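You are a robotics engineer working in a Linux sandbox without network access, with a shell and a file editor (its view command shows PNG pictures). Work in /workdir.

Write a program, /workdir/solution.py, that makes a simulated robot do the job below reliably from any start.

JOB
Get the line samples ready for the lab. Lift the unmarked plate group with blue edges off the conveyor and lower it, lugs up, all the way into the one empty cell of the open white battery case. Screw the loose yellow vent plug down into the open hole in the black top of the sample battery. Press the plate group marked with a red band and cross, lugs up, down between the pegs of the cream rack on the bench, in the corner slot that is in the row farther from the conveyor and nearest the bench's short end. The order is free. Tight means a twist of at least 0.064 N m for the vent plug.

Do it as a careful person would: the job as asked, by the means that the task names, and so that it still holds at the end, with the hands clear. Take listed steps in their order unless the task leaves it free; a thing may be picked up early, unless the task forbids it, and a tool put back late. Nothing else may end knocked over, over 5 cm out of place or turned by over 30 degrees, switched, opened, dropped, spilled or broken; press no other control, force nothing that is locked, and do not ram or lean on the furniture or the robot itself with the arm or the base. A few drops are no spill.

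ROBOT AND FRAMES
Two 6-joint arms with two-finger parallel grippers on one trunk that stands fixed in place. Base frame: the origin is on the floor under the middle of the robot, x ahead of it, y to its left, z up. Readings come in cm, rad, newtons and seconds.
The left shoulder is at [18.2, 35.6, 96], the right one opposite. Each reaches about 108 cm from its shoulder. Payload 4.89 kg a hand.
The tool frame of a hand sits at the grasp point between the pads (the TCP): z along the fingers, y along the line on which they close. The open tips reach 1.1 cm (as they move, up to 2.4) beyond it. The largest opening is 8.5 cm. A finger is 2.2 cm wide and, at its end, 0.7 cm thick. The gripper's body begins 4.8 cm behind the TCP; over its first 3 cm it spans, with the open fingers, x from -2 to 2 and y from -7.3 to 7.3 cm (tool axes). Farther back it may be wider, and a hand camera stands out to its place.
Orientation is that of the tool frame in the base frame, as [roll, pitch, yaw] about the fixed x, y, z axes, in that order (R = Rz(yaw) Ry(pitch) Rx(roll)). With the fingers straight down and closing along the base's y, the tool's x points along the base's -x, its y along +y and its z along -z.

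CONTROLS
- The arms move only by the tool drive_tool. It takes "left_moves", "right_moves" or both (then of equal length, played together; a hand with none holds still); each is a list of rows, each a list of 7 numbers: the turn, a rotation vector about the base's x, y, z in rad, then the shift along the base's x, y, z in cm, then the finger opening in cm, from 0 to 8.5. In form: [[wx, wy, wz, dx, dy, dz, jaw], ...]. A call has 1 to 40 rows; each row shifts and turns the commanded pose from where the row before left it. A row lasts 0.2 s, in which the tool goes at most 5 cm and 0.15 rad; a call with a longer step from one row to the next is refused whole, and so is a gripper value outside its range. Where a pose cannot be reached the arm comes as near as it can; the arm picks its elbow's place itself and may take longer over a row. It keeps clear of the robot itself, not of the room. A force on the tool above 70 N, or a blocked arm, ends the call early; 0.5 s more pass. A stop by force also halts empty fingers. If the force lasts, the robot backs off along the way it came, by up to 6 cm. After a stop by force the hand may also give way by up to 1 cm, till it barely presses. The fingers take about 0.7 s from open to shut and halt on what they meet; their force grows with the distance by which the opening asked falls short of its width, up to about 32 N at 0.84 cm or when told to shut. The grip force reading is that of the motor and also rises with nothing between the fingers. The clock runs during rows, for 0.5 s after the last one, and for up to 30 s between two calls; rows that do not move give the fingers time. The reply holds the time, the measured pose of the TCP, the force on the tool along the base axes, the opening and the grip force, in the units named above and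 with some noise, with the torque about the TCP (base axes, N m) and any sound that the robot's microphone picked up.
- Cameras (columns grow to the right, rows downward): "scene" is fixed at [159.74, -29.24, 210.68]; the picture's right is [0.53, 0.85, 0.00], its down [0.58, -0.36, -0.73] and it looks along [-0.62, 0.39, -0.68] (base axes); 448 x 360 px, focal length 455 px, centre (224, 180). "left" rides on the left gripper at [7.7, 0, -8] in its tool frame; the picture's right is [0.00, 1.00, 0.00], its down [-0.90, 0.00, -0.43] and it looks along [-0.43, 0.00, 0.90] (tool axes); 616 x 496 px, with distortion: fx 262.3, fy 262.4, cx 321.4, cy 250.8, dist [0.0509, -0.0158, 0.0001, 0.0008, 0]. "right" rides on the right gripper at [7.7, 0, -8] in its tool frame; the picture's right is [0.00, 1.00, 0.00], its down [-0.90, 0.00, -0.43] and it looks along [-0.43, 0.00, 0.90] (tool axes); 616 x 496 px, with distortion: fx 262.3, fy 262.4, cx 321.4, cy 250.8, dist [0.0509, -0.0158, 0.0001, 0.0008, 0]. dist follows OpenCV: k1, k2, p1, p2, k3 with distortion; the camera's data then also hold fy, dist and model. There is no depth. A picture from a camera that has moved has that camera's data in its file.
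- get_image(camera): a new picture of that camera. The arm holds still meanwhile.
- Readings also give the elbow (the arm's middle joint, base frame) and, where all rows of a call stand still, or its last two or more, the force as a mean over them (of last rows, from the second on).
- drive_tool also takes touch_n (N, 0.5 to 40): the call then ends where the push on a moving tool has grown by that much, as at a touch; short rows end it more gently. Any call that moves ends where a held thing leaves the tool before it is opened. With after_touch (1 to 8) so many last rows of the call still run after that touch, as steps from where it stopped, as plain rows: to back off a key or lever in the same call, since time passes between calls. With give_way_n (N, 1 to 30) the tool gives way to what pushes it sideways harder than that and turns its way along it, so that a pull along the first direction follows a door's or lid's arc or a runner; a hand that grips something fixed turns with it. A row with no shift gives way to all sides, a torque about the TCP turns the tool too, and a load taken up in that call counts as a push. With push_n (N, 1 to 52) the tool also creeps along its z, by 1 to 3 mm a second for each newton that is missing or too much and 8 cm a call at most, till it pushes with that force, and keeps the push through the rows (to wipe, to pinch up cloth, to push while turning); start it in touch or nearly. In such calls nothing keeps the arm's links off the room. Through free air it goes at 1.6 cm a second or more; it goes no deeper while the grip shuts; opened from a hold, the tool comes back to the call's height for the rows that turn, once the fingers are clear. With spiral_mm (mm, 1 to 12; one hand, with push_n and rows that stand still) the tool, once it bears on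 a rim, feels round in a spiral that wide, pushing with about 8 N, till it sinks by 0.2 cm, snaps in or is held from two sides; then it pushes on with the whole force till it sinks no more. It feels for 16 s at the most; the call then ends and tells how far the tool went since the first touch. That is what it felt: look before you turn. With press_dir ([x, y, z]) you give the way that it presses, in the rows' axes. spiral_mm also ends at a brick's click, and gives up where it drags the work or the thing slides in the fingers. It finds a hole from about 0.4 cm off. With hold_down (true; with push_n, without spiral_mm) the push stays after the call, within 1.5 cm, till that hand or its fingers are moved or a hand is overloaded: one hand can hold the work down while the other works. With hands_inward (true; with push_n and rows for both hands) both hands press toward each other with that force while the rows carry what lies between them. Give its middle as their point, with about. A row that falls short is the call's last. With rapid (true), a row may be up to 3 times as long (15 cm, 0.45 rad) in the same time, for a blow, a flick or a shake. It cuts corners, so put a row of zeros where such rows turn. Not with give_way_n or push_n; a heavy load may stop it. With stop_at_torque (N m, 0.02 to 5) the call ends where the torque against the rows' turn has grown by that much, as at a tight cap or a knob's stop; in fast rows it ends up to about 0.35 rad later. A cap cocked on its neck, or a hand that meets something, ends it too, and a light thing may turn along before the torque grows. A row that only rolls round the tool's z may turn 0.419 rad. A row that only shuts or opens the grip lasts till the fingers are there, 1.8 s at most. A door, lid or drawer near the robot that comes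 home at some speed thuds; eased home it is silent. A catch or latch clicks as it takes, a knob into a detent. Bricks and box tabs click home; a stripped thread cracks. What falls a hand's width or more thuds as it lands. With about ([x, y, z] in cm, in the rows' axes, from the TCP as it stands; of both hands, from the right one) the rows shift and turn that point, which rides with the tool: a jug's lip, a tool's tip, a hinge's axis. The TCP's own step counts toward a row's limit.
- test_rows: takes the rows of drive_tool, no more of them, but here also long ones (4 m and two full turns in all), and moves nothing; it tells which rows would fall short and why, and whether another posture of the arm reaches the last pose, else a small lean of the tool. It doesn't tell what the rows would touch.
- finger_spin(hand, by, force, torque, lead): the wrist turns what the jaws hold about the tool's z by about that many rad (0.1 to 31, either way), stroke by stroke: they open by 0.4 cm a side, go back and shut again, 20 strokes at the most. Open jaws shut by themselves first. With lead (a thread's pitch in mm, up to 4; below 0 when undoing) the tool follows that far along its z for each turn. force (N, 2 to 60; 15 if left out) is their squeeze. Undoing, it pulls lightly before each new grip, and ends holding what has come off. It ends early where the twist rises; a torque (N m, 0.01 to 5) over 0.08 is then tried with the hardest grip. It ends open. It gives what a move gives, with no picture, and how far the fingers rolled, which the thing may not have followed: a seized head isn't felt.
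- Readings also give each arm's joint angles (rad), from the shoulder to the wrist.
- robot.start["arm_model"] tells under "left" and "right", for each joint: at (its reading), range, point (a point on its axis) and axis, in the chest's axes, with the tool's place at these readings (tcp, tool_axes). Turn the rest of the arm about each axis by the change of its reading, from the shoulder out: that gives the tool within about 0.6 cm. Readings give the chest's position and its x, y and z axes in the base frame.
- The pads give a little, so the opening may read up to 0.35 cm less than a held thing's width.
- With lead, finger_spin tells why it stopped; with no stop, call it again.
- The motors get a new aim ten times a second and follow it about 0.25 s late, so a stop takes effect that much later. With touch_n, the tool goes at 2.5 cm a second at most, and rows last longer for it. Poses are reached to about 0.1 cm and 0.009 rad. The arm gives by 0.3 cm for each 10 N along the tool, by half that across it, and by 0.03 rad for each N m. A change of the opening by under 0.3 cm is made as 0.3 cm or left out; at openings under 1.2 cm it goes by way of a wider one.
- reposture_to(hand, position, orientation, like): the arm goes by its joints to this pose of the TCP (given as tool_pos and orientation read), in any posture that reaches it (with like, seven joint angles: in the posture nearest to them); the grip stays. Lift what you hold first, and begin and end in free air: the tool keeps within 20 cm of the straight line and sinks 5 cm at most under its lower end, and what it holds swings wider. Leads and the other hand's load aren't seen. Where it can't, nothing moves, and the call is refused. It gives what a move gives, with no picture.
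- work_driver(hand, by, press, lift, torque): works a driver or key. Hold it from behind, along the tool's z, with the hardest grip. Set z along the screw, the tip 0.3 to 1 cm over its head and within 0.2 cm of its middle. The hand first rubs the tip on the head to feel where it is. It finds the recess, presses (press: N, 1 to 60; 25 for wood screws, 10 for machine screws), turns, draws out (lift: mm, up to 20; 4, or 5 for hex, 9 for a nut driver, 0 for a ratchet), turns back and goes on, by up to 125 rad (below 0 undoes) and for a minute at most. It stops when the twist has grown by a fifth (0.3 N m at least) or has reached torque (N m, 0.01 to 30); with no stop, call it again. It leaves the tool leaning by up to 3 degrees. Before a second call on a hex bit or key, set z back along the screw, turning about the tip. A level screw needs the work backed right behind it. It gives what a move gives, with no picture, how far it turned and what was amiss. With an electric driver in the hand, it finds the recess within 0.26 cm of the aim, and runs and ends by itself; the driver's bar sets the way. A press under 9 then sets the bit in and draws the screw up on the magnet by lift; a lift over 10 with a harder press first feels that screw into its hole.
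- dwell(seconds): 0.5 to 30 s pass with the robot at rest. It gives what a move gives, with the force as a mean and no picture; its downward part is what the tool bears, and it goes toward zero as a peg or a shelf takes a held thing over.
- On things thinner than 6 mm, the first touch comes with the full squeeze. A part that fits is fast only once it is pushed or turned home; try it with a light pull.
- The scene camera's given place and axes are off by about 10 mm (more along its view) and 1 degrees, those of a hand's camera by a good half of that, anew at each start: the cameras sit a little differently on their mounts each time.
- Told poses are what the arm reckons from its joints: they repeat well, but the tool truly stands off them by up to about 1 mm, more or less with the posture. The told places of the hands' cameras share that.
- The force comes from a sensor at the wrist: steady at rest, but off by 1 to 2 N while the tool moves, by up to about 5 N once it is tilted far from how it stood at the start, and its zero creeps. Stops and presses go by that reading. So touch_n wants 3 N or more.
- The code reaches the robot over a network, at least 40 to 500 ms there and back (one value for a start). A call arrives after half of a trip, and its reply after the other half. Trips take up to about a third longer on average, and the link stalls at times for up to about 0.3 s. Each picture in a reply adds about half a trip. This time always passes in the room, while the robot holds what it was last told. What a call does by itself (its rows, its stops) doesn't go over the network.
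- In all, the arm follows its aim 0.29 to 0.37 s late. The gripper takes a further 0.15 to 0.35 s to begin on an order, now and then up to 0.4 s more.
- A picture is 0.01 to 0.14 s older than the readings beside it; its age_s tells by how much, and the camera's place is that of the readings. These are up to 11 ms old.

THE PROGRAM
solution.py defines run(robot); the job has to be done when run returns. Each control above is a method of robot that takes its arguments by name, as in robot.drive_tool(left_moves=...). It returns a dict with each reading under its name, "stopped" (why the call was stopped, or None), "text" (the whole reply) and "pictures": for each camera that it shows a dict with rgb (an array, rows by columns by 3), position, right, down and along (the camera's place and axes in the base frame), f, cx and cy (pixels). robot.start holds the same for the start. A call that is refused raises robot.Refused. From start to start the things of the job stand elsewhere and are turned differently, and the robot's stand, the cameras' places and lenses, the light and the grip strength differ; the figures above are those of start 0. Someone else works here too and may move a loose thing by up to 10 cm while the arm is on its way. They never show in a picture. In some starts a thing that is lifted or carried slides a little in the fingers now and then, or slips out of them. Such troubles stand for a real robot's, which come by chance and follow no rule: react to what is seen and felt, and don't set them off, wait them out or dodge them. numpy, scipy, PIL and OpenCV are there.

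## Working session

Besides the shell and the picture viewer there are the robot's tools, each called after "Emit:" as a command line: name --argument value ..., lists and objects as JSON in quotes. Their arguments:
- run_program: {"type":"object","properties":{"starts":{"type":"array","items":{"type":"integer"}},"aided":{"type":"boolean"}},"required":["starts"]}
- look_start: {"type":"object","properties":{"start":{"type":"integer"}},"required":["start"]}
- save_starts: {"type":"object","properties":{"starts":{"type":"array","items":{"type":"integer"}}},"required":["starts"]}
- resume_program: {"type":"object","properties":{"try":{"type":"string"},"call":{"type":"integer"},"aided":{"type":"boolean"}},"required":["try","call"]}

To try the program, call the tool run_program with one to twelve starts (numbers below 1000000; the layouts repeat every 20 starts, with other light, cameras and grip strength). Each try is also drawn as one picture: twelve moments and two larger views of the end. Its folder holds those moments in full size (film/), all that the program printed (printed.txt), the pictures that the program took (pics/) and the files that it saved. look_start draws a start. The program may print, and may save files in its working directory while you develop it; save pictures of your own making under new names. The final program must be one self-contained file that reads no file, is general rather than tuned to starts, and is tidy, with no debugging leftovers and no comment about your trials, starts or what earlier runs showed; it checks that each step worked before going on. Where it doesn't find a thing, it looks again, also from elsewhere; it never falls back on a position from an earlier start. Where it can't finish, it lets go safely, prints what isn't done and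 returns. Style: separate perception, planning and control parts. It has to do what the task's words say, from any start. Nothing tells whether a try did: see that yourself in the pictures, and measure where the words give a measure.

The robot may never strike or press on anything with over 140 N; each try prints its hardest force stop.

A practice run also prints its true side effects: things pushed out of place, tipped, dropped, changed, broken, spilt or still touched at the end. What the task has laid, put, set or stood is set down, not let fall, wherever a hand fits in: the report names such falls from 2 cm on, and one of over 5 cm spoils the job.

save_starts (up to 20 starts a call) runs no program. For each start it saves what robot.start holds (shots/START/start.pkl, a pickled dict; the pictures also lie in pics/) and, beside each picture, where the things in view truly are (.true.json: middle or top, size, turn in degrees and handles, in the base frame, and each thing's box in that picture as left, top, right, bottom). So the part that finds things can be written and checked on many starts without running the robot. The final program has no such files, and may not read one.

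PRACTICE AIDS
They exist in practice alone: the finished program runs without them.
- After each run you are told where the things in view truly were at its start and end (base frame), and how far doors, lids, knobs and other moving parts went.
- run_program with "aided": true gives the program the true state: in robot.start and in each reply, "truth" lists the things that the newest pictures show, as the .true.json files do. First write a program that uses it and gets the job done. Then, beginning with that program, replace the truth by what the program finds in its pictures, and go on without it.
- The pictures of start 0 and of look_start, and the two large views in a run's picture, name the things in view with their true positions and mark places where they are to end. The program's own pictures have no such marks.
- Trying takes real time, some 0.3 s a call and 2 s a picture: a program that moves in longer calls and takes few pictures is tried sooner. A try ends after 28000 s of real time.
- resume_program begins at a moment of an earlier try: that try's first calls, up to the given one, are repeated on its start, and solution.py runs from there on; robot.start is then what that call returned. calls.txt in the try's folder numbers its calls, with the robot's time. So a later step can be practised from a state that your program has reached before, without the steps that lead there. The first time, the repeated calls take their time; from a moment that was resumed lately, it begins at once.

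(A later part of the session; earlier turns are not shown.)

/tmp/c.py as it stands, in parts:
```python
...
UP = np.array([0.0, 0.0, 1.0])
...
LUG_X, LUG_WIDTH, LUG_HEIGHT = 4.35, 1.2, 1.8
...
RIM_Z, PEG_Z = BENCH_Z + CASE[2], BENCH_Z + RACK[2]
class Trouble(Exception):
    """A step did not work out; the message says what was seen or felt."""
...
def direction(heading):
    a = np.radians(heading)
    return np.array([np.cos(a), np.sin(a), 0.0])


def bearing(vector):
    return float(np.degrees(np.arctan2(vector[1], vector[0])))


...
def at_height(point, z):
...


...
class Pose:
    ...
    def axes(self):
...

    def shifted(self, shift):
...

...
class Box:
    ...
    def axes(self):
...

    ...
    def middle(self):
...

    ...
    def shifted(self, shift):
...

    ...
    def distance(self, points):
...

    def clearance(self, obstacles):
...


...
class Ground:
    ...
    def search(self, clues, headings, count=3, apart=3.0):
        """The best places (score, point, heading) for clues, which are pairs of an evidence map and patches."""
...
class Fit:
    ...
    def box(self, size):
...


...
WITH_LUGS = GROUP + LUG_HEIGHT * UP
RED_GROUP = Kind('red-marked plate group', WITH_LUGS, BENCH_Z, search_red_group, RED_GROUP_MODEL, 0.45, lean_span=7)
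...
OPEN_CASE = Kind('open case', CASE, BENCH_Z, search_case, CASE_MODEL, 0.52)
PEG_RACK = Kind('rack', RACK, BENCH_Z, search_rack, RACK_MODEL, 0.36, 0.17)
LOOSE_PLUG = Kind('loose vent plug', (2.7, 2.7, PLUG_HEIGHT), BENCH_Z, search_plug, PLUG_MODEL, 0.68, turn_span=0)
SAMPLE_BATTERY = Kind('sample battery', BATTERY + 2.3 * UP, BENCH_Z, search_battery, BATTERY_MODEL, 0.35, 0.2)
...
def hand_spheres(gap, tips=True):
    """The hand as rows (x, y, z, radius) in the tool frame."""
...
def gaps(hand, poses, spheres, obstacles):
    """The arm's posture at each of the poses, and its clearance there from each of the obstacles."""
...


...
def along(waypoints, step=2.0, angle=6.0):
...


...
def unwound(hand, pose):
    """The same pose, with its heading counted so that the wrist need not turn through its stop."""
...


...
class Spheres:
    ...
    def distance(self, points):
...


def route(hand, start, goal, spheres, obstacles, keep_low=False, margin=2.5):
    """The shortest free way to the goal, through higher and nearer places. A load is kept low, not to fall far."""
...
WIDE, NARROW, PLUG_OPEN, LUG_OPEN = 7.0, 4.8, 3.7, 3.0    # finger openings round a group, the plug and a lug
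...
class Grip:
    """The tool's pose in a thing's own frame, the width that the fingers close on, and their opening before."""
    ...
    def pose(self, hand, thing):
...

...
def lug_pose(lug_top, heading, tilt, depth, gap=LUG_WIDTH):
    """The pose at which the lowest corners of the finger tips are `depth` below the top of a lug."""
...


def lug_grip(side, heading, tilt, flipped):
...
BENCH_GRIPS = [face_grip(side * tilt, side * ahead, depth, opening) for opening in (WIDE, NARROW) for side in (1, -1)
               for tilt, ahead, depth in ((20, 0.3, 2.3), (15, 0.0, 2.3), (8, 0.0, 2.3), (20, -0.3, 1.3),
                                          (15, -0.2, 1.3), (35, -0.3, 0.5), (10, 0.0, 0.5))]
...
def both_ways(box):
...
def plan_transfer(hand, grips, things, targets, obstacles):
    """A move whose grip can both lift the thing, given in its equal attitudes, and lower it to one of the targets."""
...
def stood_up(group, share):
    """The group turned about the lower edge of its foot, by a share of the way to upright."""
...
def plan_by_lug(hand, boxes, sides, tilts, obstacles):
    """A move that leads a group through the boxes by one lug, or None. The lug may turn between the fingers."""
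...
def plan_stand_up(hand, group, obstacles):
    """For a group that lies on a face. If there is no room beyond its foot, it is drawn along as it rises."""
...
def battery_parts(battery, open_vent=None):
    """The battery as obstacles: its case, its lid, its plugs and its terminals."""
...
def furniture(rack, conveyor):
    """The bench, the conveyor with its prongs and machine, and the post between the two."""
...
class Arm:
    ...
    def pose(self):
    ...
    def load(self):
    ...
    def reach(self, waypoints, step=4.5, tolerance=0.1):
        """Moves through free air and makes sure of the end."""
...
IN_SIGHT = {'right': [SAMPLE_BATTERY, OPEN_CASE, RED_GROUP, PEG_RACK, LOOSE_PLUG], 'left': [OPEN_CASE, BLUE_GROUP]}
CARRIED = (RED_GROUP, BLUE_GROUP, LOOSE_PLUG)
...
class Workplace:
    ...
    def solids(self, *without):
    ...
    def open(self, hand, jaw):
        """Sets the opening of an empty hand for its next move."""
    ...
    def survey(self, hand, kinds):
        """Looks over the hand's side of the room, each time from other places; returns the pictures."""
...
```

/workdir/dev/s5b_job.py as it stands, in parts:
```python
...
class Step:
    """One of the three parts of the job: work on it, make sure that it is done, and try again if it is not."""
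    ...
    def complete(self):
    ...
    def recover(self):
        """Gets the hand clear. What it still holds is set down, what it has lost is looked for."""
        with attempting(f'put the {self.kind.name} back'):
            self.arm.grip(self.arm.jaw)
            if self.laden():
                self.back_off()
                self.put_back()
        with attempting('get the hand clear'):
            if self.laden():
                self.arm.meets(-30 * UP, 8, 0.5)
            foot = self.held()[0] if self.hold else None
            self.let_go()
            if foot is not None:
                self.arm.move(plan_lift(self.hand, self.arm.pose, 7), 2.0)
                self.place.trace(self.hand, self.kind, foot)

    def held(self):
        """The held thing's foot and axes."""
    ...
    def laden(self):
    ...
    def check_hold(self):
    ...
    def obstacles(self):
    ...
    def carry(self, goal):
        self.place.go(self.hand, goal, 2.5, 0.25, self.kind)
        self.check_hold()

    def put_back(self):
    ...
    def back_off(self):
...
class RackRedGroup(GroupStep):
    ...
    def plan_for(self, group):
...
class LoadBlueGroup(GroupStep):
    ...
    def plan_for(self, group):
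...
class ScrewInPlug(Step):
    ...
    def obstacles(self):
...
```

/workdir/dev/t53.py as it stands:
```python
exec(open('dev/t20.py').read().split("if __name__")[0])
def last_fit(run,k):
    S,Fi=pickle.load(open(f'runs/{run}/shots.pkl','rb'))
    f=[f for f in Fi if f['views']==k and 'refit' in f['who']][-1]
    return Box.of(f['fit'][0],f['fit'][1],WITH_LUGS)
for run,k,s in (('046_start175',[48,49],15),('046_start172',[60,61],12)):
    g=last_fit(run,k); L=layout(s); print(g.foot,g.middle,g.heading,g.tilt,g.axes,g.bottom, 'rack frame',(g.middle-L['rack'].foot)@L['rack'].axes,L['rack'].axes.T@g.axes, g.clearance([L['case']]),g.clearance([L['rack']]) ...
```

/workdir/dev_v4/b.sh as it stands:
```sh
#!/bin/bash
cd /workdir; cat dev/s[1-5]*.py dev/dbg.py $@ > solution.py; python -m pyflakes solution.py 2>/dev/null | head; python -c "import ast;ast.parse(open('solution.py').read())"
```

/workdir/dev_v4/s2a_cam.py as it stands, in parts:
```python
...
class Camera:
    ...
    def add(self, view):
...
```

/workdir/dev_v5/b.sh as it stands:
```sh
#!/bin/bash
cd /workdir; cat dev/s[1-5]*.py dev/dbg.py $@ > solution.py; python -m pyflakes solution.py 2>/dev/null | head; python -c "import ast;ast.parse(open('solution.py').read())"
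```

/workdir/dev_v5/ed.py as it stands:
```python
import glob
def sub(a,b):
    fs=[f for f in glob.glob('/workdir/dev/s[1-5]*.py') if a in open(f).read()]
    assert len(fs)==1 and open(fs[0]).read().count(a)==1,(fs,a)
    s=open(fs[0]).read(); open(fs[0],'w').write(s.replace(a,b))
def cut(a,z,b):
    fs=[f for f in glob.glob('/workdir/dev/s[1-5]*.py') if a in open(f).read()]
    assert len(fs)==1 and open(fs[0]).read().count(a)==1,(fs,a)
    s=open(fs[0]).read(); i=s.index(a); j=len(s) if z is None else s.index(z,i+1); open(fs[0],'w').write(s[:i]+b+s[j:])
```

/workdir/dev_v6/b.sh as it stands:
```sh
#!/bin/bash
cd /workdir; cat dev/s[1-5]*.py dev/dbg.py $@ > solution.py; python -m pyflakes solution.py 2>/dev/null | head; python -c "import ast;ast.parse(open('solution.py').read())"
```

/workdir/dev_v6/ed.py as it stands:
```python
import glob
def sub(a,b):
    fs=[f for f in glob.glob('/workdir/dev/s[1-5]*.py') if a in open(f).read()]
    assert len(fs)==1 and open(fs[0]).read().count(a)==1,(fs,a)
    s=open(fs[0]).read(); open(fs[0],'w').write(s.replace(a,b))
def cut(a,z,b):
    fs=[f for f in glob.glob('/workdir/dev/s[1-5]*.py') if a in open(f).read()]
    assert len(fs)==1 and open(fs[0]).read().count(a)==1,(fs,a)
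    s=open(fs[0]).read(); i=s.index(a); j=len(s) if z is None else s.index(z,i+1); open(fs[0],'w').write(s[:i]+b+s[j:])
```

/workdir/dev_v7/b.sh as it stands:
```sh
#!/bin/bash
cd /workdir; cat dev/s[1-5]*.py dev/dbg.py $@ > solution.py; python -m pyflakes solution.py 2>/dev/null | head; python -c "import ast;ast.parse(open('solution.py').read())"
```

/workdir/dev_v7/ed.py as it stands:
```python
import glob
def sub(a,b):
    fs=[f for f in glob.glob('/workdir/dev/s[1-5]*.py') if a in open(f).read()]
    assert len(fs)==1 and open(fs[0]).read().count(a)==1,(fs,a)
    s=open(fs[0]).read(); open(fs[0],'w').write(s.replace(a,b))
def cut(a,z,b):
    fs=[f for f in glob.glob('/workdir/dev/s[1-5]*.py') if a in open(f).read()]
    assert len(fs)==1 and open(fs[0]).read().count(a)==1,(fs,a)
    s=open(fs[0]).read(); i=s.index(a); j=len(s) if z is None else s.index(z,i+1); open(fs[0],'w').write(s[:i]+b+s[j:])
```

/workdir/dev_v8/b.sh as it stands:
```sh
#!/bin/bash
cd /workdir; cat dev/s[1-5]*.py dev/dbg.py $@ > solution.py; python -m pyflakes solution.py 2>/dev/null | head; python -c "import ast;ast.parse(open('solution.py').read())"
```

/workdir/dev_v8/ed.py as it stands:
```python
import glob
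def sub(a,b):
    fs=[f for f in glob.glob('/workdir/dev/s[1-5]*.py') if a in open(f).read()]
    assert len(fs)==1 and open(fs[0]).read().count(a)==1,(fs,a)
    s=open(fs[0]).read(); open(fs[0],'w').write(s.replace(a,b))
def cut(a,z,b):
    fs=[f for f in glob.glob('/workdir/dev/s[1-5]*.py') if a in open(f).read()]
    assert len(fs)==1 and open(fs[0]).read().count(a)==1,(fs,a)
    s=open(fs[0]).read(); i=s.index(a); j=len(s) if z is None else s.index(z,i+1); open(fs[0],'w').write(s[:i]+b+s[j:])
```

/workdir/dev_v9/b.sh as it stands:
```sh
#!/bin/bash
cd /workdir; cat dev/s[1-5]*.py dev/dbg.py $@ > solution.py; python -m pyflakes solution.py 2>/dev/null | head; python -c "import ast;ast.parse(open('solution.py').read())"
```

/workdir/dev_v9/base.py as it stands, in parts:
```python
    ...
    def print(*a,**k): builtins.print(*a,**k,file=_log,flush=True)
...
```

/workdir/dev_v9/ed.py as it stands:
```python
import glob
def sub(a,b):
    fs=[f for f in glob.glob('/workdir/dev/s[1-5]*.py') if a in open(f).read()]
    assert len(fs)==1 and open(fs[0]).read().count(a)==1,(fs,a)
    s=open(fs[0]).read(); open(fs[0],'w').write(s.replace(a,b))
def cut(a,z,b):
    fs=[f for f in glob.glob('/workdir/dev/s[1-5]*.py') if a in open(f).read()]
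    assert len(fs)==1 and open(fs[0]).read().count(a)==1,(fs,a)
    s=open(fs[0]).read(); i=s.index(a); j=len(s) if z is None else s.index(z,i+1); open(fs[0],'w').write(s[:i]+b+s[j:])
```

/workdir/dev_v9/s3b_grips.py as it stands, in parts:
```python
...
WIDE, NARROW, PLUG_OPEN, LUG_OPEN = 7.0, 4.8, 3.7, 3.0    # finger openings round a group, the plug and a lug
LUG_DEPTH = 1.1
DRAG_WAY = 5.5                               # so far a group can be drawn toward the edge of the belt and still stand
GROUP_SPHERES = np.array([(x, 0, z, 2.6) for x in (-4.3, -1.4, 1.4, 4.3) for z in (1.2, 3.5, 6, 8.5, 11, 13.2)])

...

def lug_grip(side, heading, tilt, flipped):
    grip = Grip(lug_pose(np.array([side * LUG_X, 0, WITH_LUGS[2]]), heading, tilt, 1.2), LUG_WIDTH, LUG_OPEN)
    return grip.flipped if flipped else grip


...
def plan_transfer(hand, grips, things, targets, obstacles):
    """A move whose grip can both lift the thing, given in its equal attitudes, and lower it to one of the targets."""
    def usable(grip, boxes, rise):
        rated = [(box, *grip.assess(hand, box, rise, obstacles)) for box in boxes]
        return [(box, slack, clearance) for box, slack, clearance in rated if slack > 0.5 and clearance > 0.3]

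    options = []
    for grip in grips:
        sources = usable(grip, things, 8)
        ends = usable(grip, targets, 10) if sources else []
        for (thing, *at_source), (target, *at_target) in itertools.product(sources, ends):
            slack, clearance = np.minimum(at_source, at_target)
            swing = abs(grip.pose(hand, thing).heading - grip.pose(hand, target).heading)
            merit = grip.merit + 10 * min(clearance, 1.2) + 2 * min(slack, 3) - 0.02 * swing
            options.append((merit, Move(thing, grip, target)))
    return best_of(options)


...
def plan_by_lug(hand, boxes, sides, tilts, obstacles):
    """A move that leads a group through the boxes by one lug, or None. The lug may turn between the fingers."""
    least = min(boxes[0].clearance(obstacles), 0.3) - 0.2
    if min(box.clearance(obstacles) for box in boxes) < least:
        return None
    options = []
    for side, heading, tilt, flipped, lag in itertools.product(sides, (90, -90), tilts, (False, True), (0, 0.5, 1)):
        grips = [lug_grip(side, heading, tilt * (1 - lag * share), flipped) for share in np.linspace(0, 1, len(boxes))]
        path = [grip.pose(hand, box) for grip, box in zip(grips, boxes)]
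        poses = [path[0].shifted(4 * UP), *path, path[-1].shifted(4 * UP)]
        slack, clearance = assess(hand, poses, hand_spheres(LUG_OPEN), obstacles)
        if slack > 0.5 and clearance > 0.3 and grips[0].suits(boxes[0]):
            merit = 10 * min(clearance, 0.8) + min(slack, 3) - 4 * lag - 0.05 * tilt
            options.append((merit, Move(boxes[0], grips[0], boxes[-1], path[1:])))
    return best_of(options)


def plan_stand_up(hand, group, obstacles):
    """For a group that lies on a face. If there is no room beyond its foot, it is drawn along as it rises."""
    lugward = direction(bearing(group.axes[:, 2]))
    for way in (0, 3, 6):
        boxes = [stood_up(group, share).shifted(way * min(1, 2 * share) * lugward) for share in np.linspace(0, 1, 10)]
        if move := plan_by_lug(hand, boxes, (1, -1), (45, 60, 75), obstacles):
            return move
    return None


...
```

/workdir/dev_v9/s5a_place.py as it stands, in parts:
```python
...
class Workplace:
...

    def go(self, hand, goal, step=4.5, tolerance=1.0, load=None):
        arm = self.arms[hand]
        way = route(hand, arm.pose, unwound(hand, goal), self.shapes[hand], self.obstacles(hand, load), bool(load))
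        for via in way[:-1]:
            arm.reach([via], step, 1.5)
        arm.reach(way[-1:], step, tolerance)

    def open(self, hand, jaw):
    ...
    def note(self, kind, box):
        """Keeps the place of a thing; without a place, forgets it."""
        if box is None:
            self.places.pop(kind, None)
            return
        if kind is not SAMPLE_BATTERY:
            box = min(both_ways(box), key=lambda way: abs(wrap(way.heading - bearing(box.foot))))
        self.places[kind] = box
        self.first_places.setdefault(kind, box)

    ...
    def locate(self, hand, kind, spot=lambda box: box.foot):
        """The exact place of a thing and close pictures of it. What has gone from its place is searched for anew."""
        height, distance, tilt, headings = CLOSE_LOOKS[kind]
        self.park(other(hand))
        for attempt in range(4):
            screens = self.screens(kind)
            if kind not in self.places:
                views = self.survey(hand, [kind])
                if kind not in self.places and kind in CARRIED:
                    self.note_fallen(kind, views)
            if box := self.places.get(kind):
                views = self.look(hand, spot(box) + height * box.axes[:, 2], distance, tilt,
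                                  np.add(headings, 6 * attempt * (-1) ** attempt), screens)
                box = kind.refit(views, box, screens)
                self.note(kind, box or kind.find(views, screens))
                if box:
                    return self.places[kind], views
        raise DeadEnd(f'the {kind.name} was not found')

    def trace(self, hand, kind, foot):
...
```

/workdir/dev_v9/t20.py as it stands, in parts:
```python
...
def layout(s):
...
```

```bash
cd /workdir; cp -r dev dev_v10; cat > /tmp/e.py <<'E'
exec(open('/workdir/dev/ed.py').read())
sub('''    def go(self, hand, goal, step=4.5, tolerance=1.0, load=None):
        arm = self.arms[hand]
        way = route(hand, arm.pose, unwound(hand, goal), self.shapes[hand], self.obstacles(hand, load), bool(load))
        for via in way[:-1]:
            arm.reach([via], step, 1.5)
        arm.reach(way[-1:], step, tolerance)
''','''    def legs(self, hand, goal, step, tolerance, load=None):
        """Takes the hand to the goal by a free way, and yields at the end of each straight leg."""
        arm = self.arms[hand]
        way = route(hand, arm.pose, unwound(hand, goal), self.shapes[hand], self.obstacles(hand, load), bool(load))
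        for via in way:
            arm.reach([via], step, tolerance if via is way[-1] else 1.5)
            yield

    def go(self, hand, goal, tolerance=1.0):
        list(self.legs(hand, goal, 4.5, tolerance))
''')
sub('''        self.place.go(self.hand, goal, 2.5, 0.25, self.kind)
        self.check_hold()
''','''        """A thing that has slid down until the bench bears it is barely held. It is left there and taken anew."""
        bearing_force = self.arm.load[0, 2] + 8
        for _ in self.place.legs(self.hand, goal, 2.5, 0.25, self.kind):
            self.check_hold()
            if self.arm.load[0, 2] > bearing_force and self.held()[0][2] < PEG_Z:
                self.way_up = []
                raise Trouble(f'the {self.kind.name} has slid down onto the bench')
''')
sub('''            if self.laden():
                self.back_off()
''','''            if self.laden() and self.way_up:
                self.back_off()
''')
sub('''        """Keeps the place of a thing; without a place, forgets it."""
        if box is None:
''','''        """Keeps the place of a thing. Without a place, or with one that another thing fills, forgets it."""
        others = self.solids(kind, PEG_RACK, *CARRIED) if kind in CARRIED else []
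        if box is None or any(solid.distance(box.middle) < 0 for solid in others):
''')
sub('''                if box:
                    return self.places[kind], views
''','''                if box and kind in self.places:
                    return self.places[kind], views
''')
sub('''    """For a group that lies on a face. If there is no room beyond its foot, it is drawn along as it rises."""
    lugward = direction(bearing(group.axes[:, 2]))
    for way in (0, 3, 6):
        boxes = [stood_up(group, share).shifted(way * min(1, 2 * share) * lugward) for share in np.linspace(0, 1, 10)]
        if move := plan_by_lug(hand, boxes, (1, -1), (45, 60, 75), obstacles):
            return move
    return None
''','''    """For a group that lies on a face or leans. If there is no room beyond its foot, that is drawn along."""
    lugward, shares = direction(bearing(group.axes[:, 2])), np.linspace(0, 1, 10)
    drawn, tilts = (np.minimum(1, 2 * shares), (45, 60, 75)) if group.tilt > 50 else (shares, (15, 30, 45))
    for way in (0, 2, 4, 6):
        boxes = [stood_up(group, share).shifted(way * part * lugward) for share, part in zip(shares, drawn)]
        if way and group.tilt <= 50:
            boxes = [boxes[0], *(box.shifted(LUG_LIFT * UP) for box in boxes[1:]), boxes[-1]]
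        if move := plan_by_lug(hand, boxes, (1, -1), tilts, obstacles):
            return move
    return None
''')
sub('''LUG_DEPTH = 1.1
''','''LUG_DEPTH = 1.1
LUG_LIFT = 0.8                               # eases a group that is led by a lug; it cannot hang from one
''')
E
python /tmp/e.py; grep -n "\.go(" dev/s5*.py; cat >> dev/t53.py <<'E'
g=last_fit('046_start175',[48,49]); L=layout(15); obs=furniture(L['rack'],L['blue'])+[L['case'],L['rack']]+battery_parts(L['bat'])
m=plan_stand_up('right',g,obs); print(m)
if m:
    print((m.target.foot-L['rack'].foot)@L['rack'].axes); print(plan_transfer('right',BENCH_GRIPS,both_ways(m.target),both_ways(L['slot']),obs))
E
python dev/t53.py | tail -n +12
```

```text
dev/s5a_place.py:73:            self.go(hand, PARKED[hand])
dev/s5a_place.py:89:                self.go(hand, Pose(np.array(point) + shift, heading + 5 * ((again + 2) % 5 - 2), tilt))
dev/s5a_place.py:111:            self.go(hand, viewpoint(hand, target, bearing(target - arm_base(hand)) + heading, tilt, distance,
dev/s5b_job.py:102:        self.place.go(self.hand, hover, tolerance=0.2)
dev/s5b_job.py:151:        self.place.go(hand, pose.shifted(above * UP), tolerance=0.15)
dev/s5b_job.py:477:        self.place.go('right', grip.shifted(3 * UP), tolerance=0.1)
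```

```bash
cd /workdir; python dev/t53.py | tail -n 5; cat >> dev/t53.py <<'E'
lugward, shares = direction(bearing(g.axes[:, 2])), np.linspace(0, 1, 10)
for way in (0,2,4):
    boxes = [stood_up(g, share).shifted(way * share * lugward) for share in shares]
    boxes = [boxes[0], *(box.shifted(LUG_LIFT * UP) for box in boxes[1:]), boxes[-1]]
    print(way,np.array([b.clearance([L['rack']]) for b in boxes]),np.array([b.clearance([L['case']]) for b in boxes]))
    for side,heading,tilt,flipped in itertools.product((1,-1),(90,-90),(15,30,45,60),(False,True)):
        G=lug_grip(side,heading,tilt,flipped); P=[G.pose('right',b) for b in boxes]
        arm,each=gaps('right',P,hand_spheres(LUG_OPEN),obs)
        if way==2 and arm.slack.min()>-3: print(side,heading,tilt,flipped,P[0].heading,P[0].tilt,arm.slack.min(),each.min(0),each.argmin(0))
E
python dev/t53.py | tail -n 32
```

```text
 [ 0.41  0.05 -0.91]
 [-0.04  1.    0.04]] 94.86175699197067 rack frame [-11.46   3.92   7.27] [[ 0.94  0.05 -0.35]
 [-0.35  0.02 -0.94]
 [-0.04  1.    0.04]] 12.133752925022627 -0.7382430080293343
None
[77.25  0.84 90.88] [74.84  3.43 97.55] 43.67464961480954 27.906057020320194 [[ 0.73 -0.61 -0.32]
 [ 0.69  0.64  0.34]
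 [-0.01 -0.47  0.88]] 89.95341063660199 rack frame [-12.37  20.21   7.55] [[ 1.    0.02  0.02]
 [-0.03  0.88  0.47]
 [-0.01 -0.47  0.88]] -0.27861532581729076 -0.7505609604930985
[87.37 -4.08 96.99] [ 90.51 -10.94  97.27] -22.75459111327318 87.89241940277414 [[ 0.91  0.02  0.42]
 [ 0.41  0.05 -0.91]
 [-0.04  1.    0.04]] 94.86175699197067 rack frame [-11.46   3.92   7.27] [[ 0.94  0.05 -0.35]
 [-0.35  0.02 -0.94]
 [-0.04  1.    0.04]] 12.133752925022627 -0.7382430080293343
None
0 [-0.75 -0.84 -0.92 -0.99 -1.05 -1.1  -1.14 -1.16 -0.99 -1.07 -1.19] [-0.28  0.45  1.2   1.97  2.75  3.54  4.35  5.16  5.97  6.78  6.78]
2 [-0.75 -0.62 -0.48 -0.33 -0.17  0.01  0.19  0.38  0.59  0.81  0.81] [-0.28  0.23  0.76  1.3   1.86  2.43  3.01  3.6   4.19  4.79  4.79]
1 -90 15 False -46.4925583187333 42.90484807089843 -0.7630754112612692 [-1.39  0.03  0.71  1.12  1.65  2.24  2.88  3.52  4.18  4.83  4.47] [5 5 5 5 5 5 5 5 5 5 5]
1 -90 15 True 133.5074416812666 -42.90484807089842 -0.7630754112612692 [-0.9   0.03  0.71  1.12  1.65  2.24  2.88  3.52  4.18  4.83  4.47] [5 5 5 5 5 5 5 5 5 5 5]
1 -90 30 False -46.4925583187333 57.90480584196472 0.7549284160945007 [-2.78 -3.01 -2.03 -1.1  -0.22  0.62  1.4   2.13  2.8   3.41  2.61] [5 5 5 5 5 5 5 5 5 5 5]
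1 -90 30 True 133.50744168126664 -57.904805841964745 0.7549284160944865 [-1.64 -0.43  0.05  0.42  0.85  1.42  2.04  2.69  3.34  4.    3.65] [5 5 5 5 5 5 5 5 5 5 5]
-1 90 15 False 133.5074416812666 -12.904603620047881 3.7485787820566685 [-0.24  0.52  1.13  1.77  2.42  3.07  3.68  4.26  4.48  3.92  3.59] [5 5 5 5 5 5 5 5 8 8 8]
-1 90 15 True -46.49255831873333 12.904603620047894 3.7485787820566685 [-0.24  0.52  1.13  1.77  2.42  3.07  3.68  4.26  4.48  3.92  3.59] [5 5 5 5 5 5 5 5 8 8 8]
-1 90 30 False 133.50744168126664 2.095617560099725 2.0285511185636693 [0.01 0.64 1.22 1.8  2.38 2.97 3.57 4.18 3.84 3.34 2.78] [5 5 5 5 5 5 5 5 8 8 8]
-1 90 30 True -46.49255831873332 -2.095617560099743 2.028551118563641 [0.01 0.64 1.22 1.8  2.38 2.97 3.57 4.18 3.84 3.34 3.  ] [5 5 5 5 5 5 5 5 8 8 8]
-1 90 45 False 133.50744168126664 17.095830221390596 0.2563164404336504 [-0.    0.56  1.13  1.72  2.32  2.93  2.93  2.24  1.58  0.98  0.83] [5 5 5 5 5 5 8 8 8 8 8]
-1 90 45 True -46.49255831873333 -17.095830221390596 0.2563164404336362 [-0.    0.56  1.13  1.72  2.32  2.93  3.55  3.3   2.59  1.95  1.3 ] [ 5  5  5  5  5  5  5 15 15 15 15]
-1 90 60 False 133.50744168126664 32.09597738045595 -1.7878937230696152 [-0.02  0.55  1.13  1.73  2.11  1.74  1.47  1.24  0.77  0.38  0.16] [ 5  5  5  5  8  8  8  8 15 15 15]
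-1 90 60 True -46.49255831873333 -32.09597738045593 -1.7878937230696437 [-0.02  0.55  1.13  1.73  2.35  2.75  2.01  1.34  0.77  0.38  0.16] [ 5  5  5  5  5 15 15 15 15 15 15]
-1 -90 15 False -46.49255831873331 42.90484807089843 7.137915767261305 [-1.34 -0.03  0.58  1.13  1.6   2.15  2.76  3.38  4.02  4.67  4.28] [5 5 5 5 5 5 5 5 5 5 5]
-1 -90 15 True 133.50744168126664 -42.90484807089842 7.1379157672612905 [-1.12 -0.03  0.58  1.13  1.6   2.15  2.76  3.38  4.02  4.67  4.28] [5 5 5 5 5 5 5 5 5 5 5]
-1 -90 30 False -46.49255831873331 57.90480584196472 8.828320853993233 [-2.56 -2.96 -1.99 -1.05 -0.17  0.66  1.45  2.17  2.85  3.46  2.66] [5 5 5 5 5 5 5 5 5 5 5]
-1 -90 30 True 133.50744168126667 -57.904805841964745 8.828320853993233 [-1.59 -0.4   0.09  0.47  0.83  1.34  1.93  2.55  3.19  3.83  3.46] [5 5 5 5 5 5 5 5 5 5 5]
4 [-0.75 -0.4  -0.03  0.34  0.72  1.12  1.52  1.94  2.37  2.8   2.8 ] [-0.28  0.01  0.32  0.64  0.97  1.32  1.68  2.05  2.42  2.79  2.79]
```

```bash
cd /workdir; cat > /tmp/e.py <<'E'
exec(open('/workdir/dev/ed.py').read())
sub('''def lug_grip(side, heading, tilt, flipped):
    grip = Grip(lug_pose(np.array([side * LUG_X, 0, WITH_LUGS[2]]), heading, tilt, 1.2), LUG_WIDTH, LUG_OPEN)
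''','''def lug_grip(lug, heading, tilt, flipped):
    grip = Grip(lug_pose(at_height(lug, WITH_LUGS[2]), heading, tilt, 1.2), LUG_WIDTH, LUG_OPEN)
''')
sub('''    options = []
    for side, heading, tilt, flipped, lag in itertools.product(sides, (90, -90), tilts, (False, True), (0, 0.5, 1)):
        grips = [lug_grip(side, heading, tilt * (1 - lag * share), flipped) for share in np.linspace(0, 1, len(boxes))]
''','''    lugs, options = [(side * LUG_X, y * np.sign(boxes[0].axes[2, 1])) for side in sides for y in (0, 0.7)], []
    for lug, heading, tilt, flipped, lag in itertools.product(lugs, (90, -90), tilts, (False, True), (0, 0.5, 1)):
        grips = [lug_grip(lug, heading, tilt * (1 - lag * share), flipped) for share in np.linspace(0, 1, len(boxes))]
''')
sub('''min(slack, 3) - 4 * lag - 0.05 * tilt
''','''min(slack, 3) - 4 * lag - 0.05 * tilt - 6 * abs(lug[1])
''')
E
python /tmp/e.py; sed -i '/^lugward/,$d' dev/t53.py; python dev/t53.py | tail -n 14; grep -n "lug_grip(" dev/s*.py; grep -n "PRINT\|^#14[5-9]\|^#15[0-9]\|^#16" runs/046_start175/log.txt | sed 's/  */ /g' | cut -c1-120 | tail -32
```

```text
 [-0.04  1.    0.04]] 94.86175699197067 rack frame [-11.46   3.92   7.27] [[ 0.94  0.05 -0.35]
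 [-0.35  0.02 -0.94]
 [-0.04  1.    0.04]] 12.133752925022627 -0.7382430080293343
Move(thing=Box(foot=array([77.25,  0.84, 90.88]), heading=43.67464961480954, size=array([11.8,  3.8, 15.1]), rounding=0.0, lean=array([[ 1.  ,  0.  ,  0.01],
       [-0.  ,  0.88,  0.47],
       [-0.01, -0.47,  0.88]])), grip=Grip(local=Pose(point=array([-4.35, -1.08, 16.55]), heading=90, tilt=np.float64(15.0)), width=1.2, opening=3.0, merit=0.0), target=Box(foot=array([76.04,  2.14, 89.99]), heading=43.5074416812667, size=array([11.8,  3.8, 15.1]), rounding=0.0, lean=array([[ 1.  ,  0.  ,  0.01],
       [-0.  ,  1.  ,  0.  ],
       [-0.01, -0.  ,  1.  ]])), path=[Pose(point=array([ 69.93,   2.36, 107.08]), heading=np.float64(133.50744168126667), tilt=-9.804069741066145), Pose(point=array([ 70.39,   1.88, 107.29]), heading=np.float64(133.5074416812666), tilt=-6.703534153832288), Pose(point=array([ 70.85,   1.4 , 107.45]), heading=np.float64(133.50744168126664), tilt=-3.6029973863056233), Pose(point=array([ 71.32,   0.91, 107.55]), heading=np.float64(133.50744168126667), tilt=-0.5024599802582015), Pose(point=array([ 71.8 ,   0.41, 107.61]), heading=np.float64(133.5074416812666), tilt=2.598077515065471), Pose(point=array([ 72.27,  -0.09, 107.62]), heading=np.float64(133.5074416812666), tilt=5.6986145493760505), Pose(point=array([ 72.75,  -0.58, 107.59]), heading=np.float64(133.50744168126664), tilt=8.799150577779374), Pose(point=array([ 73.22,  -1.08, 107.5 ]), heading=np.float64(133.50744168126667), tilt=11.899685067153257), Pose(point=array([ 73.69,  -1.57, 107.36]), heading=np.float64(133.50744168126664), tilt=15.000217502386365), Pose(point=array([ 73.69,  -1.57, 106.56]), heading=np.float64(133.50744168126664), tilt=15.000217502386365)])
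[-12.44  18.46  -0.01]
Move(thing=Box(foot=array([76.04,  2.14, 89.99]), heading=43.5074416812667, size=array([11.8,  3.8, 15.1]), rounding=0.0, lean=array([[ 1.  ,  0.  ,  0.01],
       [-0.  ,  1.  ,  0.  ],
       [-0.01, -0.  ,  1.  ]])), grip=Grip(local=Pose(point=array([ 0.,  0., 11.]), heading=0, tilt=15), width=np.float64(3.8), opening=4.8, merit=-10.4), target=Box(foot=array([82.68, -1.41, 90.8 ]), heading=45, size=array([11.8,  3.8, 15.1]), rounding=0.0, lean=array([[1., 0., 0.],
       [0., 1., 0.],
       [0., 0., 1.]])), path=None)
dev/s3b_grips.py:65:def lug_grip(lug, heading, tilt, flipped):
dev/s3b_grips.py:77:def plug_grip(tilt, short=0.0):
dev/s3b_grips.py:92:FALLEN_PLUG_GRIPS = [plug_grip(0), turning_grip(135, 0.25)] + [turning_grip(tilt, 0.8) for tilt in (60, 75, 90, 180)]
dev/s3b_grips.py:94:FETCHING_GRIPS = [plug_grip(tilt, short) for tilt in (0, 20, 35, 50) for short in (0.0, 0.5, 1.0)]
dev/s3b_grips.py:168:        grips = [lug_grip(lug, heading, tilt * (1 - lag * share), flipped) for share in np.linspace(0, 1, len(boxes))]
dev/s3b_grips.py:255:def plan_lug_grip(hand, group, seat_z, hover, obstacles):
dev/s3b_grips.py:307:            pick = Move(plug.facing(headings[best]), plug_grip(tilt))
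dev/s5b_job.py:318:        heading, tilt = plan_lug_grip('right', cell, cell.foot[2], 5.5, place.obstacles('right', OPEN_CASE))
dev/s5b_job.py:367:        heading, tilt = plan_lug_grip('right', group, cell.foot[2], 3.5, obstacles)
50:PRINT Trying to screw the vent plug into the sample battery: the right hand stopped in row 4 (right hand): the held t
160:PRINT The vent plug is down to within 0.01 cm and has taken a twist of 0.54 N m.
174:#145 352 r go/reach/move [ 72.29 -6.88 127.01] -134/-19.9 F [ 0. -0.4 -12. ] T [ 0.12 -0.03 -0.01] g 3.88 40.8 
175:#146 355 r go/reach/move [ 79.26 2.35 115.04] -135/-20.2 F [0.7 0.7 1. ] T [-0.13 0.17 0. ] g 2.65 1.8 stopped in ro
176:PRINT Trying to press the red-marked plate group into the rack: the right hand stopped in row 7 (right hand): the he
177:#147 356 r recover/grip [ 79.26 2.35 115.03] -135/-20.1 F [0.5 0.3 0.3] T [-0.04 0.12 0. ] g 0.0 33.3 
178:#148 359 r recover/let_go/grip [ 79.26 2.35 115.04] -135/-20.1 F [0.4 0.2 0.3] T [-0.03 0.09 0. ] g 7.0 0.0 
179:#149 361 r recover/move [ 79.27 2.35 121.98] -135/-20.1 F [ 0. -1.1 -0.2] T [0.17 0.02 0.01] g 7.0 0.0 
180:#150 368 r go/reach/move [ 73.25 -6.42 122.01] -135/-20.3 F [ 0.9 -0.5 -0.4] T [0.1 0.14 0.04] g 7.0 0.0 
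181:#151 374 r go/reach/move [ 69. -3.88 122.99] 31/20.1 F [ 1.7 -0.4 -0.3] T [0.07 0.2 0.08] g 7.0 0.0 
182:#152 376 r go/reach/move [ 73.16 -1.45 125.72] 31/20.1 F [1.3 0.3 0. ] T [-0.04 0.18 0. ] g 7.0 0.0 
183:#154 379 r go/reach/move [ 75.51 -5.87 125.06] 66/25.0 F [1.1 0.2 0. ] T [-0.02 0.15 0.06] g 7.0 0.1 
184:#156 384 r go/reach/move [ 70.41 2.66 124.87] -4/25.0 F [ 0.9 -0.1 0.5] T [ 0.02 0.18 -0.03] g 7.0 0.0 
185:#158 387 r go/reach/move [ 75.24 -3.65 125.65] 56/20.3 F [0.7 0.6 0.6] T [-0.08 0.14 0.02] g 7.0 0.1 
186:#160 390 r go/reach/move [ 72.23 1.48 125.64] 6/20.1 F [ 0.4 -0.4 0.2] T [0.07 0.07 0.02] g 7.0 0.1 
202:#162 416 r go/reach/move [ 74.27 2.79 114.32] 99/14.6 F [0. 0.7 0.4] T [-0.11 0. 0.01] g 7.0 0.0 
203:#164 419 r go/reach/move [ 73.91 4.17 114.41] 34/10.1 F [ 0.6 -0.2 0.1] T [ 0.03 0.1 -0.01] g 7.0 0.0 
205:PRINT Trying to press the red-marked plate group into the rack: no grip reaches the red-marked plate group as it sta
206:#166 430 r recover/grip [ 73.9 4.18 114.42] 34/10.1 F [ 0.6 -0.3 0.1] T [ 0.04 0.09 -0.01] g 7.0 0.0 
207:#167 431 r recover/let_go/grip [ 73.9 4.18 114.42] 34/10.1 F [ 0.2 -0.1 0. ] T [ 0.01 0.04 -0.01] g 7.0 0.2 
208:#168 435 r go/reach/move [ 38.06 -39.99 129.94] 0/0.2 F [0.9 0. 0.2] T [-0.02 0.14 -0.03] g 7.0 0.0 
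209:#169 439 l go/reach/move [ 69.91 11.57 121.45] -45/-0.1 F [ 0. -0.2 -0.8] T [ 0.04 0. -0.01] g 8.53 0.0 
264:PRINT Trying to press the red-marked plate group into the rack: no grip reaches the red-marked plate group as it sta
270:PRINT Trying to press the red-marked plate group into the rack: no grip reaches the red-marked plate group as it sta
274:PRINT Not done: press the red-marked plate group into the rack.
```

```bash
cd /workdir; cat > dev/x8.py <<'E'

_sh=Step.shift
def shift(self,m):
    print('SHIFT',self.kind.name[:3],'path' if m.path else 'air','tilt %.0f->%.0f'%(m.thing.tilt,m.target.tilt),m.thing.middle.round(),m.target.middle.round(),'grip',m.grip.local.heading,m.grip.local.tilt,m.grip.opening); _sh(self,m)
Step.shift=shift
def _r(robot):
    place = Workplace(robot); place.arms['right'].shift(8*UP,3)
    for hand in ('right', 'left'):
        place.survey(hand, IN_SIGHT[hand])
    print({k.name:(b.foot.round(1),round(b.heading)) for k,b in place.places.items()})
    step=RackRedGroup(place)
    print(step.complete() or step.complete())
E
dev/b.sh dev/x8.py
```

```text
(no output)
```

Emit:
resume_program --try "046_start175" --call 165

```text
start 175: the program ran to its end; ended at 720 s after 110 calls; force stops 0; side effects: none; picture: runs/048_start175/film.png
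truly, at the start (base frame, cm): plate group middle [107.5, 54.1, 99.5], turned 45.0 degrees; dry sample battery middle [71.1, -24.3, 99.6], turned 156.0 degrees; red-crossed plate group middle [42.2, -3.0, 97.5], turned 45.0 degrees; fourth rack slot top [82.7, -1.4, 90.8], turned 45.0 degrees; vent plug middle [70.3, -31.5, 108.2], turned 156.0 degrees; vent plug middle [72.2, -27.3, 108.2], turned 156.0 degrees; vent plug middle [68.5, -35.6, 108.2], turned 156.0 degrees; vent plug middle [74.1, -23.2, 108.2], turned 156.0 degrees; vent plug middle [75.9, -19.0, 108.2], turned 156.0 degrees; white plate group middle [60.4, 5.2, 97.9], turned 135.0 degrees; vent plug middle [62.9, -5.0, 90.8], turned 45.0 degrees; white plate group middle [63.6, 8.4, 97.9], turned 135.0 degrees
truly, at the end (base frame, cm): plate group middle [107.5, 54.1, 99.5], turned 45.0 degrees; dry sample battery middle [71.1, -24.3, 99.6], turned 156.0 degrees; red-crossed plate group middle [82.6, -1.3, 98.3], turned 45.0 degrees; fourth rack slot top [82.7, -1.4, 90.8], turned 45.0 degrees; vent plug middle [77.8, -14.9, 108.2], turned 90.0 degrees; vent plug middle [76.0, -19.0, 108.2], turned 156.0 degrees; vent plug middle [74.1, -23.2, 108.2], turned 156.0 degrees; vent plug middle [72.2, -27.3, 108.2], turned 156.0 degrees; vent plug middle [70.3, -31.5, 108.2], turned 156.0 degrees; white plate group middle [63.6, 8.4, 97.9], turned 135.0 degrees; white plate group middle [66.8, 11.6, 97.9], turned 135.0 degrees; white plate group middle [60.4, 5.2, 97.9], turned 135.0 degrees; empty battery case middle [68.4, 13.2, 98.0], turned 135.0 degrees; white plate group middle [73.2, 18.0, 97.9], turned 135.0 degrees; vent plug middle [68.5, -35.6, 108.2], turned 156.0 degrees; white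 plate group middle [76.4, 21.2, 97.9], turned 135.0 degrees
truly, parts that move: tamper foot slides from 0 (shut) to 28 (open) mm: -0 at the start, -0 to -0 on the way, -0 at the end; slat belt slides from 0 (shut) to 520 (open) mm: -0 at the start, -0 to -0 on the way, -0 at the end; top bench drawer slides from 0 (shut) to 380 (open) mm: 0 at the start, 0 to 0 on the way, 0 at the end; middle bench drawer slides from 0 (shut) to 380 (open) mm: 0 at the start, 0 to 0 on the way, 0 at the end
{'sample battery': (array([ 71. , -24.3,  90. ]), -114), 'open case': (array([68.3, 13.1, 90. ]), 45), 'rack': (array([97.8, -2.1, 90. ]), 45), 'blue-edged plate group': (array([107.6,  54.1,  92. ]), 46)}
SHIFT red path tilt 28->0 [75.  3. 98.] [76.  2. 98.] grip 270 -15.0 3.0
True
```

```bash
cd /workdir; for r in runs/039_* runs/042_* runs/046_*; do grep "fit refit" $r/log.txt | sed 's/  */ /g; s/\[ /[/g; s/ \]/]/g' | python -c "
import sys,re
o=[]
for l in sys.stdin:
    m=re.search(r'moved \[(.*?)\] (\S+?)/',l); v=[float(x) for x in m[1].split()]
    if max(map(abs,v))>.6 or float(m[2])<.45: o.append(l[14:90].strip())
if o: print('$r',o[:3])"; done; cat > dev/x9.py <<'E'

# believed places are made wrong once, as if the things had been moved
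_rng=np.random.default_rng(); _moved=set(); _loc=Workplace.locate; _sv=Workplace.survey
def _off(self,kind,b):
    for _ in range(50):
        d=_rng.uniform(3,10)*direction(_rng.uniform(0,360)); n=b.shifted(d)
        if n.shifted(UP).clearance(self.solids(kind))>1: print('MOVED',kind.name,d.round(1)); return n
    return b
def locate(self,hand,kind,*a):
    if ('s',kind.name) not in _moved and kind in (OPEN_CASE,RED_GROUP,LOOSE_PLUG,SAMPLE_BATTERY) and kind in self.places and _rng.random()<.5:
        self.places[kind]=_off(self,kind,self.places[kind])
    _moved.add(('s',kind.name))
    return _loc(self,hand,kind,*a)
Workplace.locate=locate
_prep=Step.prepare
def prepare(self):
    P=self.place
    if self.kind.name in _moved: return _prep(self)
    _moved.add(self.kind.name)
    k={'loo':[LOOSE_PLUG,SAMPLE_BATTERY],'red':[RED_GROUP],'blu':[OPEN_CASE]}[self.kind.name[:3]]; k=k[_rng.integers(len(k))]
    plan=_prep(self)
    true=P.places[k]
    for _ in range(10):
        P.places[k]=_off(P,k,true); p=self.plan_for(P.places[self.kind])
        if p: return p
    P.places[k]=true; return plan
Step.prepare=prepare
E
dev/b.sh dev/x9.py
```

```text
runs/039_start148 ['[34, 35] [56.89 -11.89 89.32] -116.6 pitch -57.3 moved [-2.13 -0.45 -0.41]', '[42, 43] [55.82 -13.04 89.54] 45.0 pitch 57.3 moved [1.81 -0.32 0.44] 0.86/', '[66, 67] [56.89 -11.86 89.24] -116.6 pitch -57.3 moved [-2.11 -0.37 -0.45]']
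runs/042_start165 ['[34, 35] [48.58 3.1 90.] 47.1 pitch -0.0 moved [-0.94 -0.13 0.] 0.08/0.00/2']
runs/046_start172 ['[46, 47] [87.28 -3.93 96.89] -149.4 pitch 2.7 moved [-1.8 2.55 0.71] 0.44/0']
runs/046_start179 ['[79, 80] [83.83 -31.03 107.78] 0.0 pitch -0.0 moved [0.83 -0.1 -0.95] 0.83/']
```

Emit:
run_program --starts '[160,163,166,170]'

```text
start 160: the program ran to its end; ended at 477 s after 218 calls; force stops 0; side effects: none; picture: runs/049_start160/film.png
truly, at the start (base frame, cm): plate group middle [107.5, 61.2, 99.5], turned 45.0 degrees; dry sample battery middle [80.9, -18.7, 99.6], turned 54.0 degrees; red-crossed plate group middle [42.5, 4.3, 97.5], turned 45.0 degrees; fourth rack slot top [82.7, 5.6, 90.8], turned 45.0 degrees; vent plug middle [70.4, -13.8, 108.2], turned 54.0 degrees; vent plug middle [74.1, -16.5, 108.2], turned 54.0 degrees; white plate group middle [60.7, 12.6, 97.9], turned 135.0 degrees; vent plug middle [62.9, 2.1, 90.8], turned 45.0 degrees; white plate group middle [63.9, 15.8, 97.9], turned 135.0 degrees; vent plug middle [77.8, -19.1, 108.2], turned 54.0 degrees
truly, at the end (base frame, cm): plate group middle [70.2, 22.2, 97.9], turned -45.0 degrees; dry sample battery middle [80.9, -18.7, 99.6], turned 54.0 degrees; red-crossed plate group middle [82.5, 5.6, 98.3], turned 46.0 degrees; fourth rack slot top [82.7, 5.6, 90.8], turned 45.0 degrees
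truly, parts that move: top bench drawer slides from 0 (shut) to 380 (open) mm: 0 at the start, 0 to 0 on the way, 0 at the end; slat belt slides from 0 (shut) to 520 (open) mm: -0 at the start, -0 to -0 on the way, -0 at the end; tamper foot slides from 0 (shut) to 28 (open) mm: -0 at the start, -0 to -0 on the way, -0 at the end
MOVED sample battery [-4.9  4.8  0. ]
MOVED loose vent plug [-1.4 -3.2  0. ]
Trying to screw the vent plug into the sample battery: the loose vent plug does not show where it stood.
The vent plug is down to within 0.02 cm and has taken a twist of 0.27 N m.
MOVED red-marked plate group [ 4.3 -5.6  0. ]
Trying to press the red-marked plate group into the rack: the red-marked plate group does not show where it stood.
MOVED open case [ 6.4 -3.3  0. ]
Trying to lower the blue-edged plate group into the case: the open case does not show where it stood.
The job is done.

start 163: the program ran to its end; ended at 1719 s after 1010 calls; force stops 0; side effects: none; picture: runs/049_start163/film.png
truly, at the start (base frame, cm): plate group middle [100.4, 61.2, 99.5], turned 45.0 degrees; dry sample battery middle [70.5, -19.2, 99.6], turned -105.0 degrees; red-crossed plate group middle [36.5, 5.4, 97.5], turned 45.0 degrees; fourth rack slot top [75.7, 5.6, 90.8], turned 45.0 degrees; vent plug middle [64.5, -15.3, 108.2], turned -105.0 degrees; vent plug middle [68.9, -16.5, 108.2], turned -105.0 degrees; vent plug middle [73.3, -17.7, 108.2], turned -105.0 degrees; vent plug middle [77.7, -18.9, 108.2], turned -105.0 degrees; vent plug middle [55.9, 2.1, 90.8], turned 45.0 degrees; white plate group middle [54.7, 13.6, 97.9], turned 135.0 degrees; vent plug middle [82.0, -20.1, 108.2], turned -105.0 degrees; white plate group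 middle [57.9, 16.8, 97.9], turned 135.0 degrees
truly, at the end (base frame, cm): plate group middle [100.5, 61.0, 99.5], turned 43.0 degrees; dry sample battery middle [70.5, -19.2, 99.6], turned -105.0 degrees; red-crossed plate group middle [75.7, 5.7, 98.3], turned 45.0 degrees; fourth rack slot top [75.7, 5.6, 90.8], turned 45.0 degrees; vent plug middle [60.1, -14.0, 108.2], turned 55.0 degrees; vent plug middle [64.5, -15.2, 108.2], turned -105.0 degrees; vent plug middle [68.9, -16.4, 108.2], turned -105.0 degrees
truly, parts that move: top bench drawer slides from 0 (shut) to 380 (open) mm: 0 at the start, 0 to 0 on the way, 0 at the end; slat belt slides from 0 (shut) to 520 (open) mm: -0 at the start, -0.1 to -0 on the way, -0.1 at the end; tamper foot slides from 0 (shut) to 28 (open) mm: -0 at the start, -0 to -0 on the way, -0 at the end
MOVED loose vent plug [-4.5  3.4  0. ]
MOVED loose vent plug [-8.6  3.7  0. ]
Trying to screw the vent plug into the sample battery: the loose vent plug does not show where it stood.
The vent plug is down to within 0.09 cm and has taken a twist of 0.33 N m.
MOVED red-marked plate group [-1.2  7.7  0. ]
Trying to press the red-marked plate group into the rack: the red-marked plate group does not show where it stood.
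MOVED open case [4.9 5.7 0. ]
Trying to lower the blue-edged plate group into the case: the open case does not show where it stood.
Trying to lower the blue-edged plate group into the case: the group does not go into the cell.
Trying to lower the blue-edged plate group into the case: the group does not go into the cell.
Trying to lower the blue-edged plate group into the case: the group does not go into the cell.
Trying to lower the blue-edged plate group into the case: the group does not go into the cell.
Trying to lower the blue-edged plate group into the case: the group does not go into the cell.
Trying to lower the blue-edged plate group into the case: the group does not go into the cell.
Trying to lower the blue-edged plate group into the case: the group does not go into the cell.
Trying to lower the blue-edged plate group into the case: the group does not go into the cell.
Trying to lower the blue-edged plate group into the case: the group does not go into the cell.
Trying to lower the blue-edged plate group into the case: the group does not go into the cell.
Trying to lower the blue-edged plate group into the case: the group does not go into the cell.
Not done: lower the blue-edged plate group into the case.

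start 166: the program ran to its end; ended at 493 s after 218 calls; force stops 0; side effects: none; picture: runs/049_start166/film.png
truly, at the start (base frame, cm): plate group middle [104.0, 57.7, 99.5], turned 45.0 degrees; dry sample battery middle [81.0, -21.7, 99.6], turned -134.0 degrees; red-crossed plate group middle [39.7, 1.5, 97.5], turned 45.0 degrees; fourth rack slot top [79.2, 2.1, 90.8], turned 45.0 degrees; vent plug middle [77.7, -15.3, 108.2], turned -134.0 degrees; white plate group middle [57.9, 9.8, 97.9], turned 135.0 degrees; vent plug middle [59.4, -1.4, 90.8], turned 45.0 degrees; vent plug middle [80.9, -18.5, 108.2], turned -134.0 degrees; white plate group middle [61.1, 13.0, 97.9], turned 135.0 degrees; vent plug middle [84.2, -21.7, 108.2], turned -134.0 degrees; white plate group middle [64.3, 16.2, 97.9], turned 135.0 degrees
truly, at the end (base frame, cm): plate group middle [67.4, 19.5, 97.9], turned -45.0 degrees; dry sample battery middle [81.0, -21.7, 99.6], turned -134.0 degrees; red-crossed plate group middle [79.1, 2.1, 98.3], turned 45.0 degrees; fourth rack slot top [79.2, 2.1, 90.8], turned 45.0 degrees
truly, parts that move: tamper foot slides from 0 (shut) to 28 (open) mm: -0 at the start, -0 to -0 on the way, -0 at the end; slat belt slides from 0 (shut) to 520 (open) mm: -0 at the start, -0 to -0 on the way, -0 at the end; top bench drawer slides from 0 (shut) to 380 (open) mm: 0 at the start, 0 to 0 on the way, 0 at the end
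MOVED sample battery [ 2.8 -6.   0. ]
MOVED loose vent plug [-1.9 -3.1  0. ]
Trying to screw the vent plug into the sample battery: the loose vent plug does not show where it stood.
The vent plug is down to within 0.00 cm and has taken a twist of 0.40 N m.
MOVED red-marked plate group [-5.4  2.2  0. ]
MOVED red-marked plate group [9.2 1.5 0. ]
Trying to press the red-marked plate group into the rack: the red-marked plate group does not show where it stood.
MOVED open case [-0.9 -8.4  0. ]
Trying to lower the blue-edged plate group into the case: the open case does not show where it stood.
The job is done.

start 170: the program ran to its end; ended at 533 s after 230 calls; force stops 0; side effects: none; picture: runs/049_start170/film.png
truly, at the start (base frame, cm): plate group middle [107.5, 54.1, 99.5], turned 45.0 degrees; dry sample battery middle [69.6, -28.7, 99.6], turned -126.0 degrees; red-crossed plate group middle [43.4, 3.2, 97.5], turned 45.0 degrees; fourth rack slot top [82.7, -1.4, 90.8], turned 45.0 degrees; vent plug middle [65.4, -22.9, 108.2], turned -126.0 degrees; vent plug middle [69.1, -25.5, 108.2], turned -126.0 degrees; vent plug middle [72.8, -28.2, 108.2], turned -126.0 degrees
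truly, at the end (base frame, cm): plate group middle [71.1, 21.2, 97.9], turned -45.0 degrees; dry sample battery middle [69.6, -28.7, 99.6], turned -126.0 degrees; red-crossed plate group middle [82.6, -1.4, 98.3], turned 45.0 degrees; fourth rack slot top [82.7, -1.4, 90.8], turned 45.0 degrees; vent plug middle [61.7, -20.3, 108.2], turned 76.0 degrees; vent plug middle [65.4, -22.9, 108.2], turned -126.0 degrees; vent plug middle [69.1, -25.5, 108.2], turned -126.0 degrees; vent plug middle [72.8, -28.2, 108.2], turned -126.0 degrees
truly, parts that move: tamper foot slides from 0 (shut) to 28 (open) mm: -0 at the start, -0 to -0 on the way, -0 at the end; slat belt slides from 0 (shut) to 520 (open) mm: -0 at the start, -0 to -0 on the way, -0 at the end; top bench drawer slides from 0 (shut) to 380 (open) mm: 0 at the start, 0 to 0 on the way, 0 at the end
MOVED loose vent plug [-1.1  4.1  0. ]
MOVED sample battery [ 4.3 -0.4  0. ]
Trying to screw the vent plug into the sample battery: the sample battery does not show where it stood.
The vent plug is down to within 0.05 cm and has taken a twist of 0.41 N m.
MOVED red-marked plate group [-2.7  5.3  0. ]
MOVED red-marked plate group [3.2 6.  0. ]
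Trying to press the red-marked plate group into the rack: the red-marked plate group does not show where it stood.
MOVED open case [8.1 0.5 0. ]
Trying to lower the blue-edged plate group into the case: the open case does not show where it stood.
The job is done.
```

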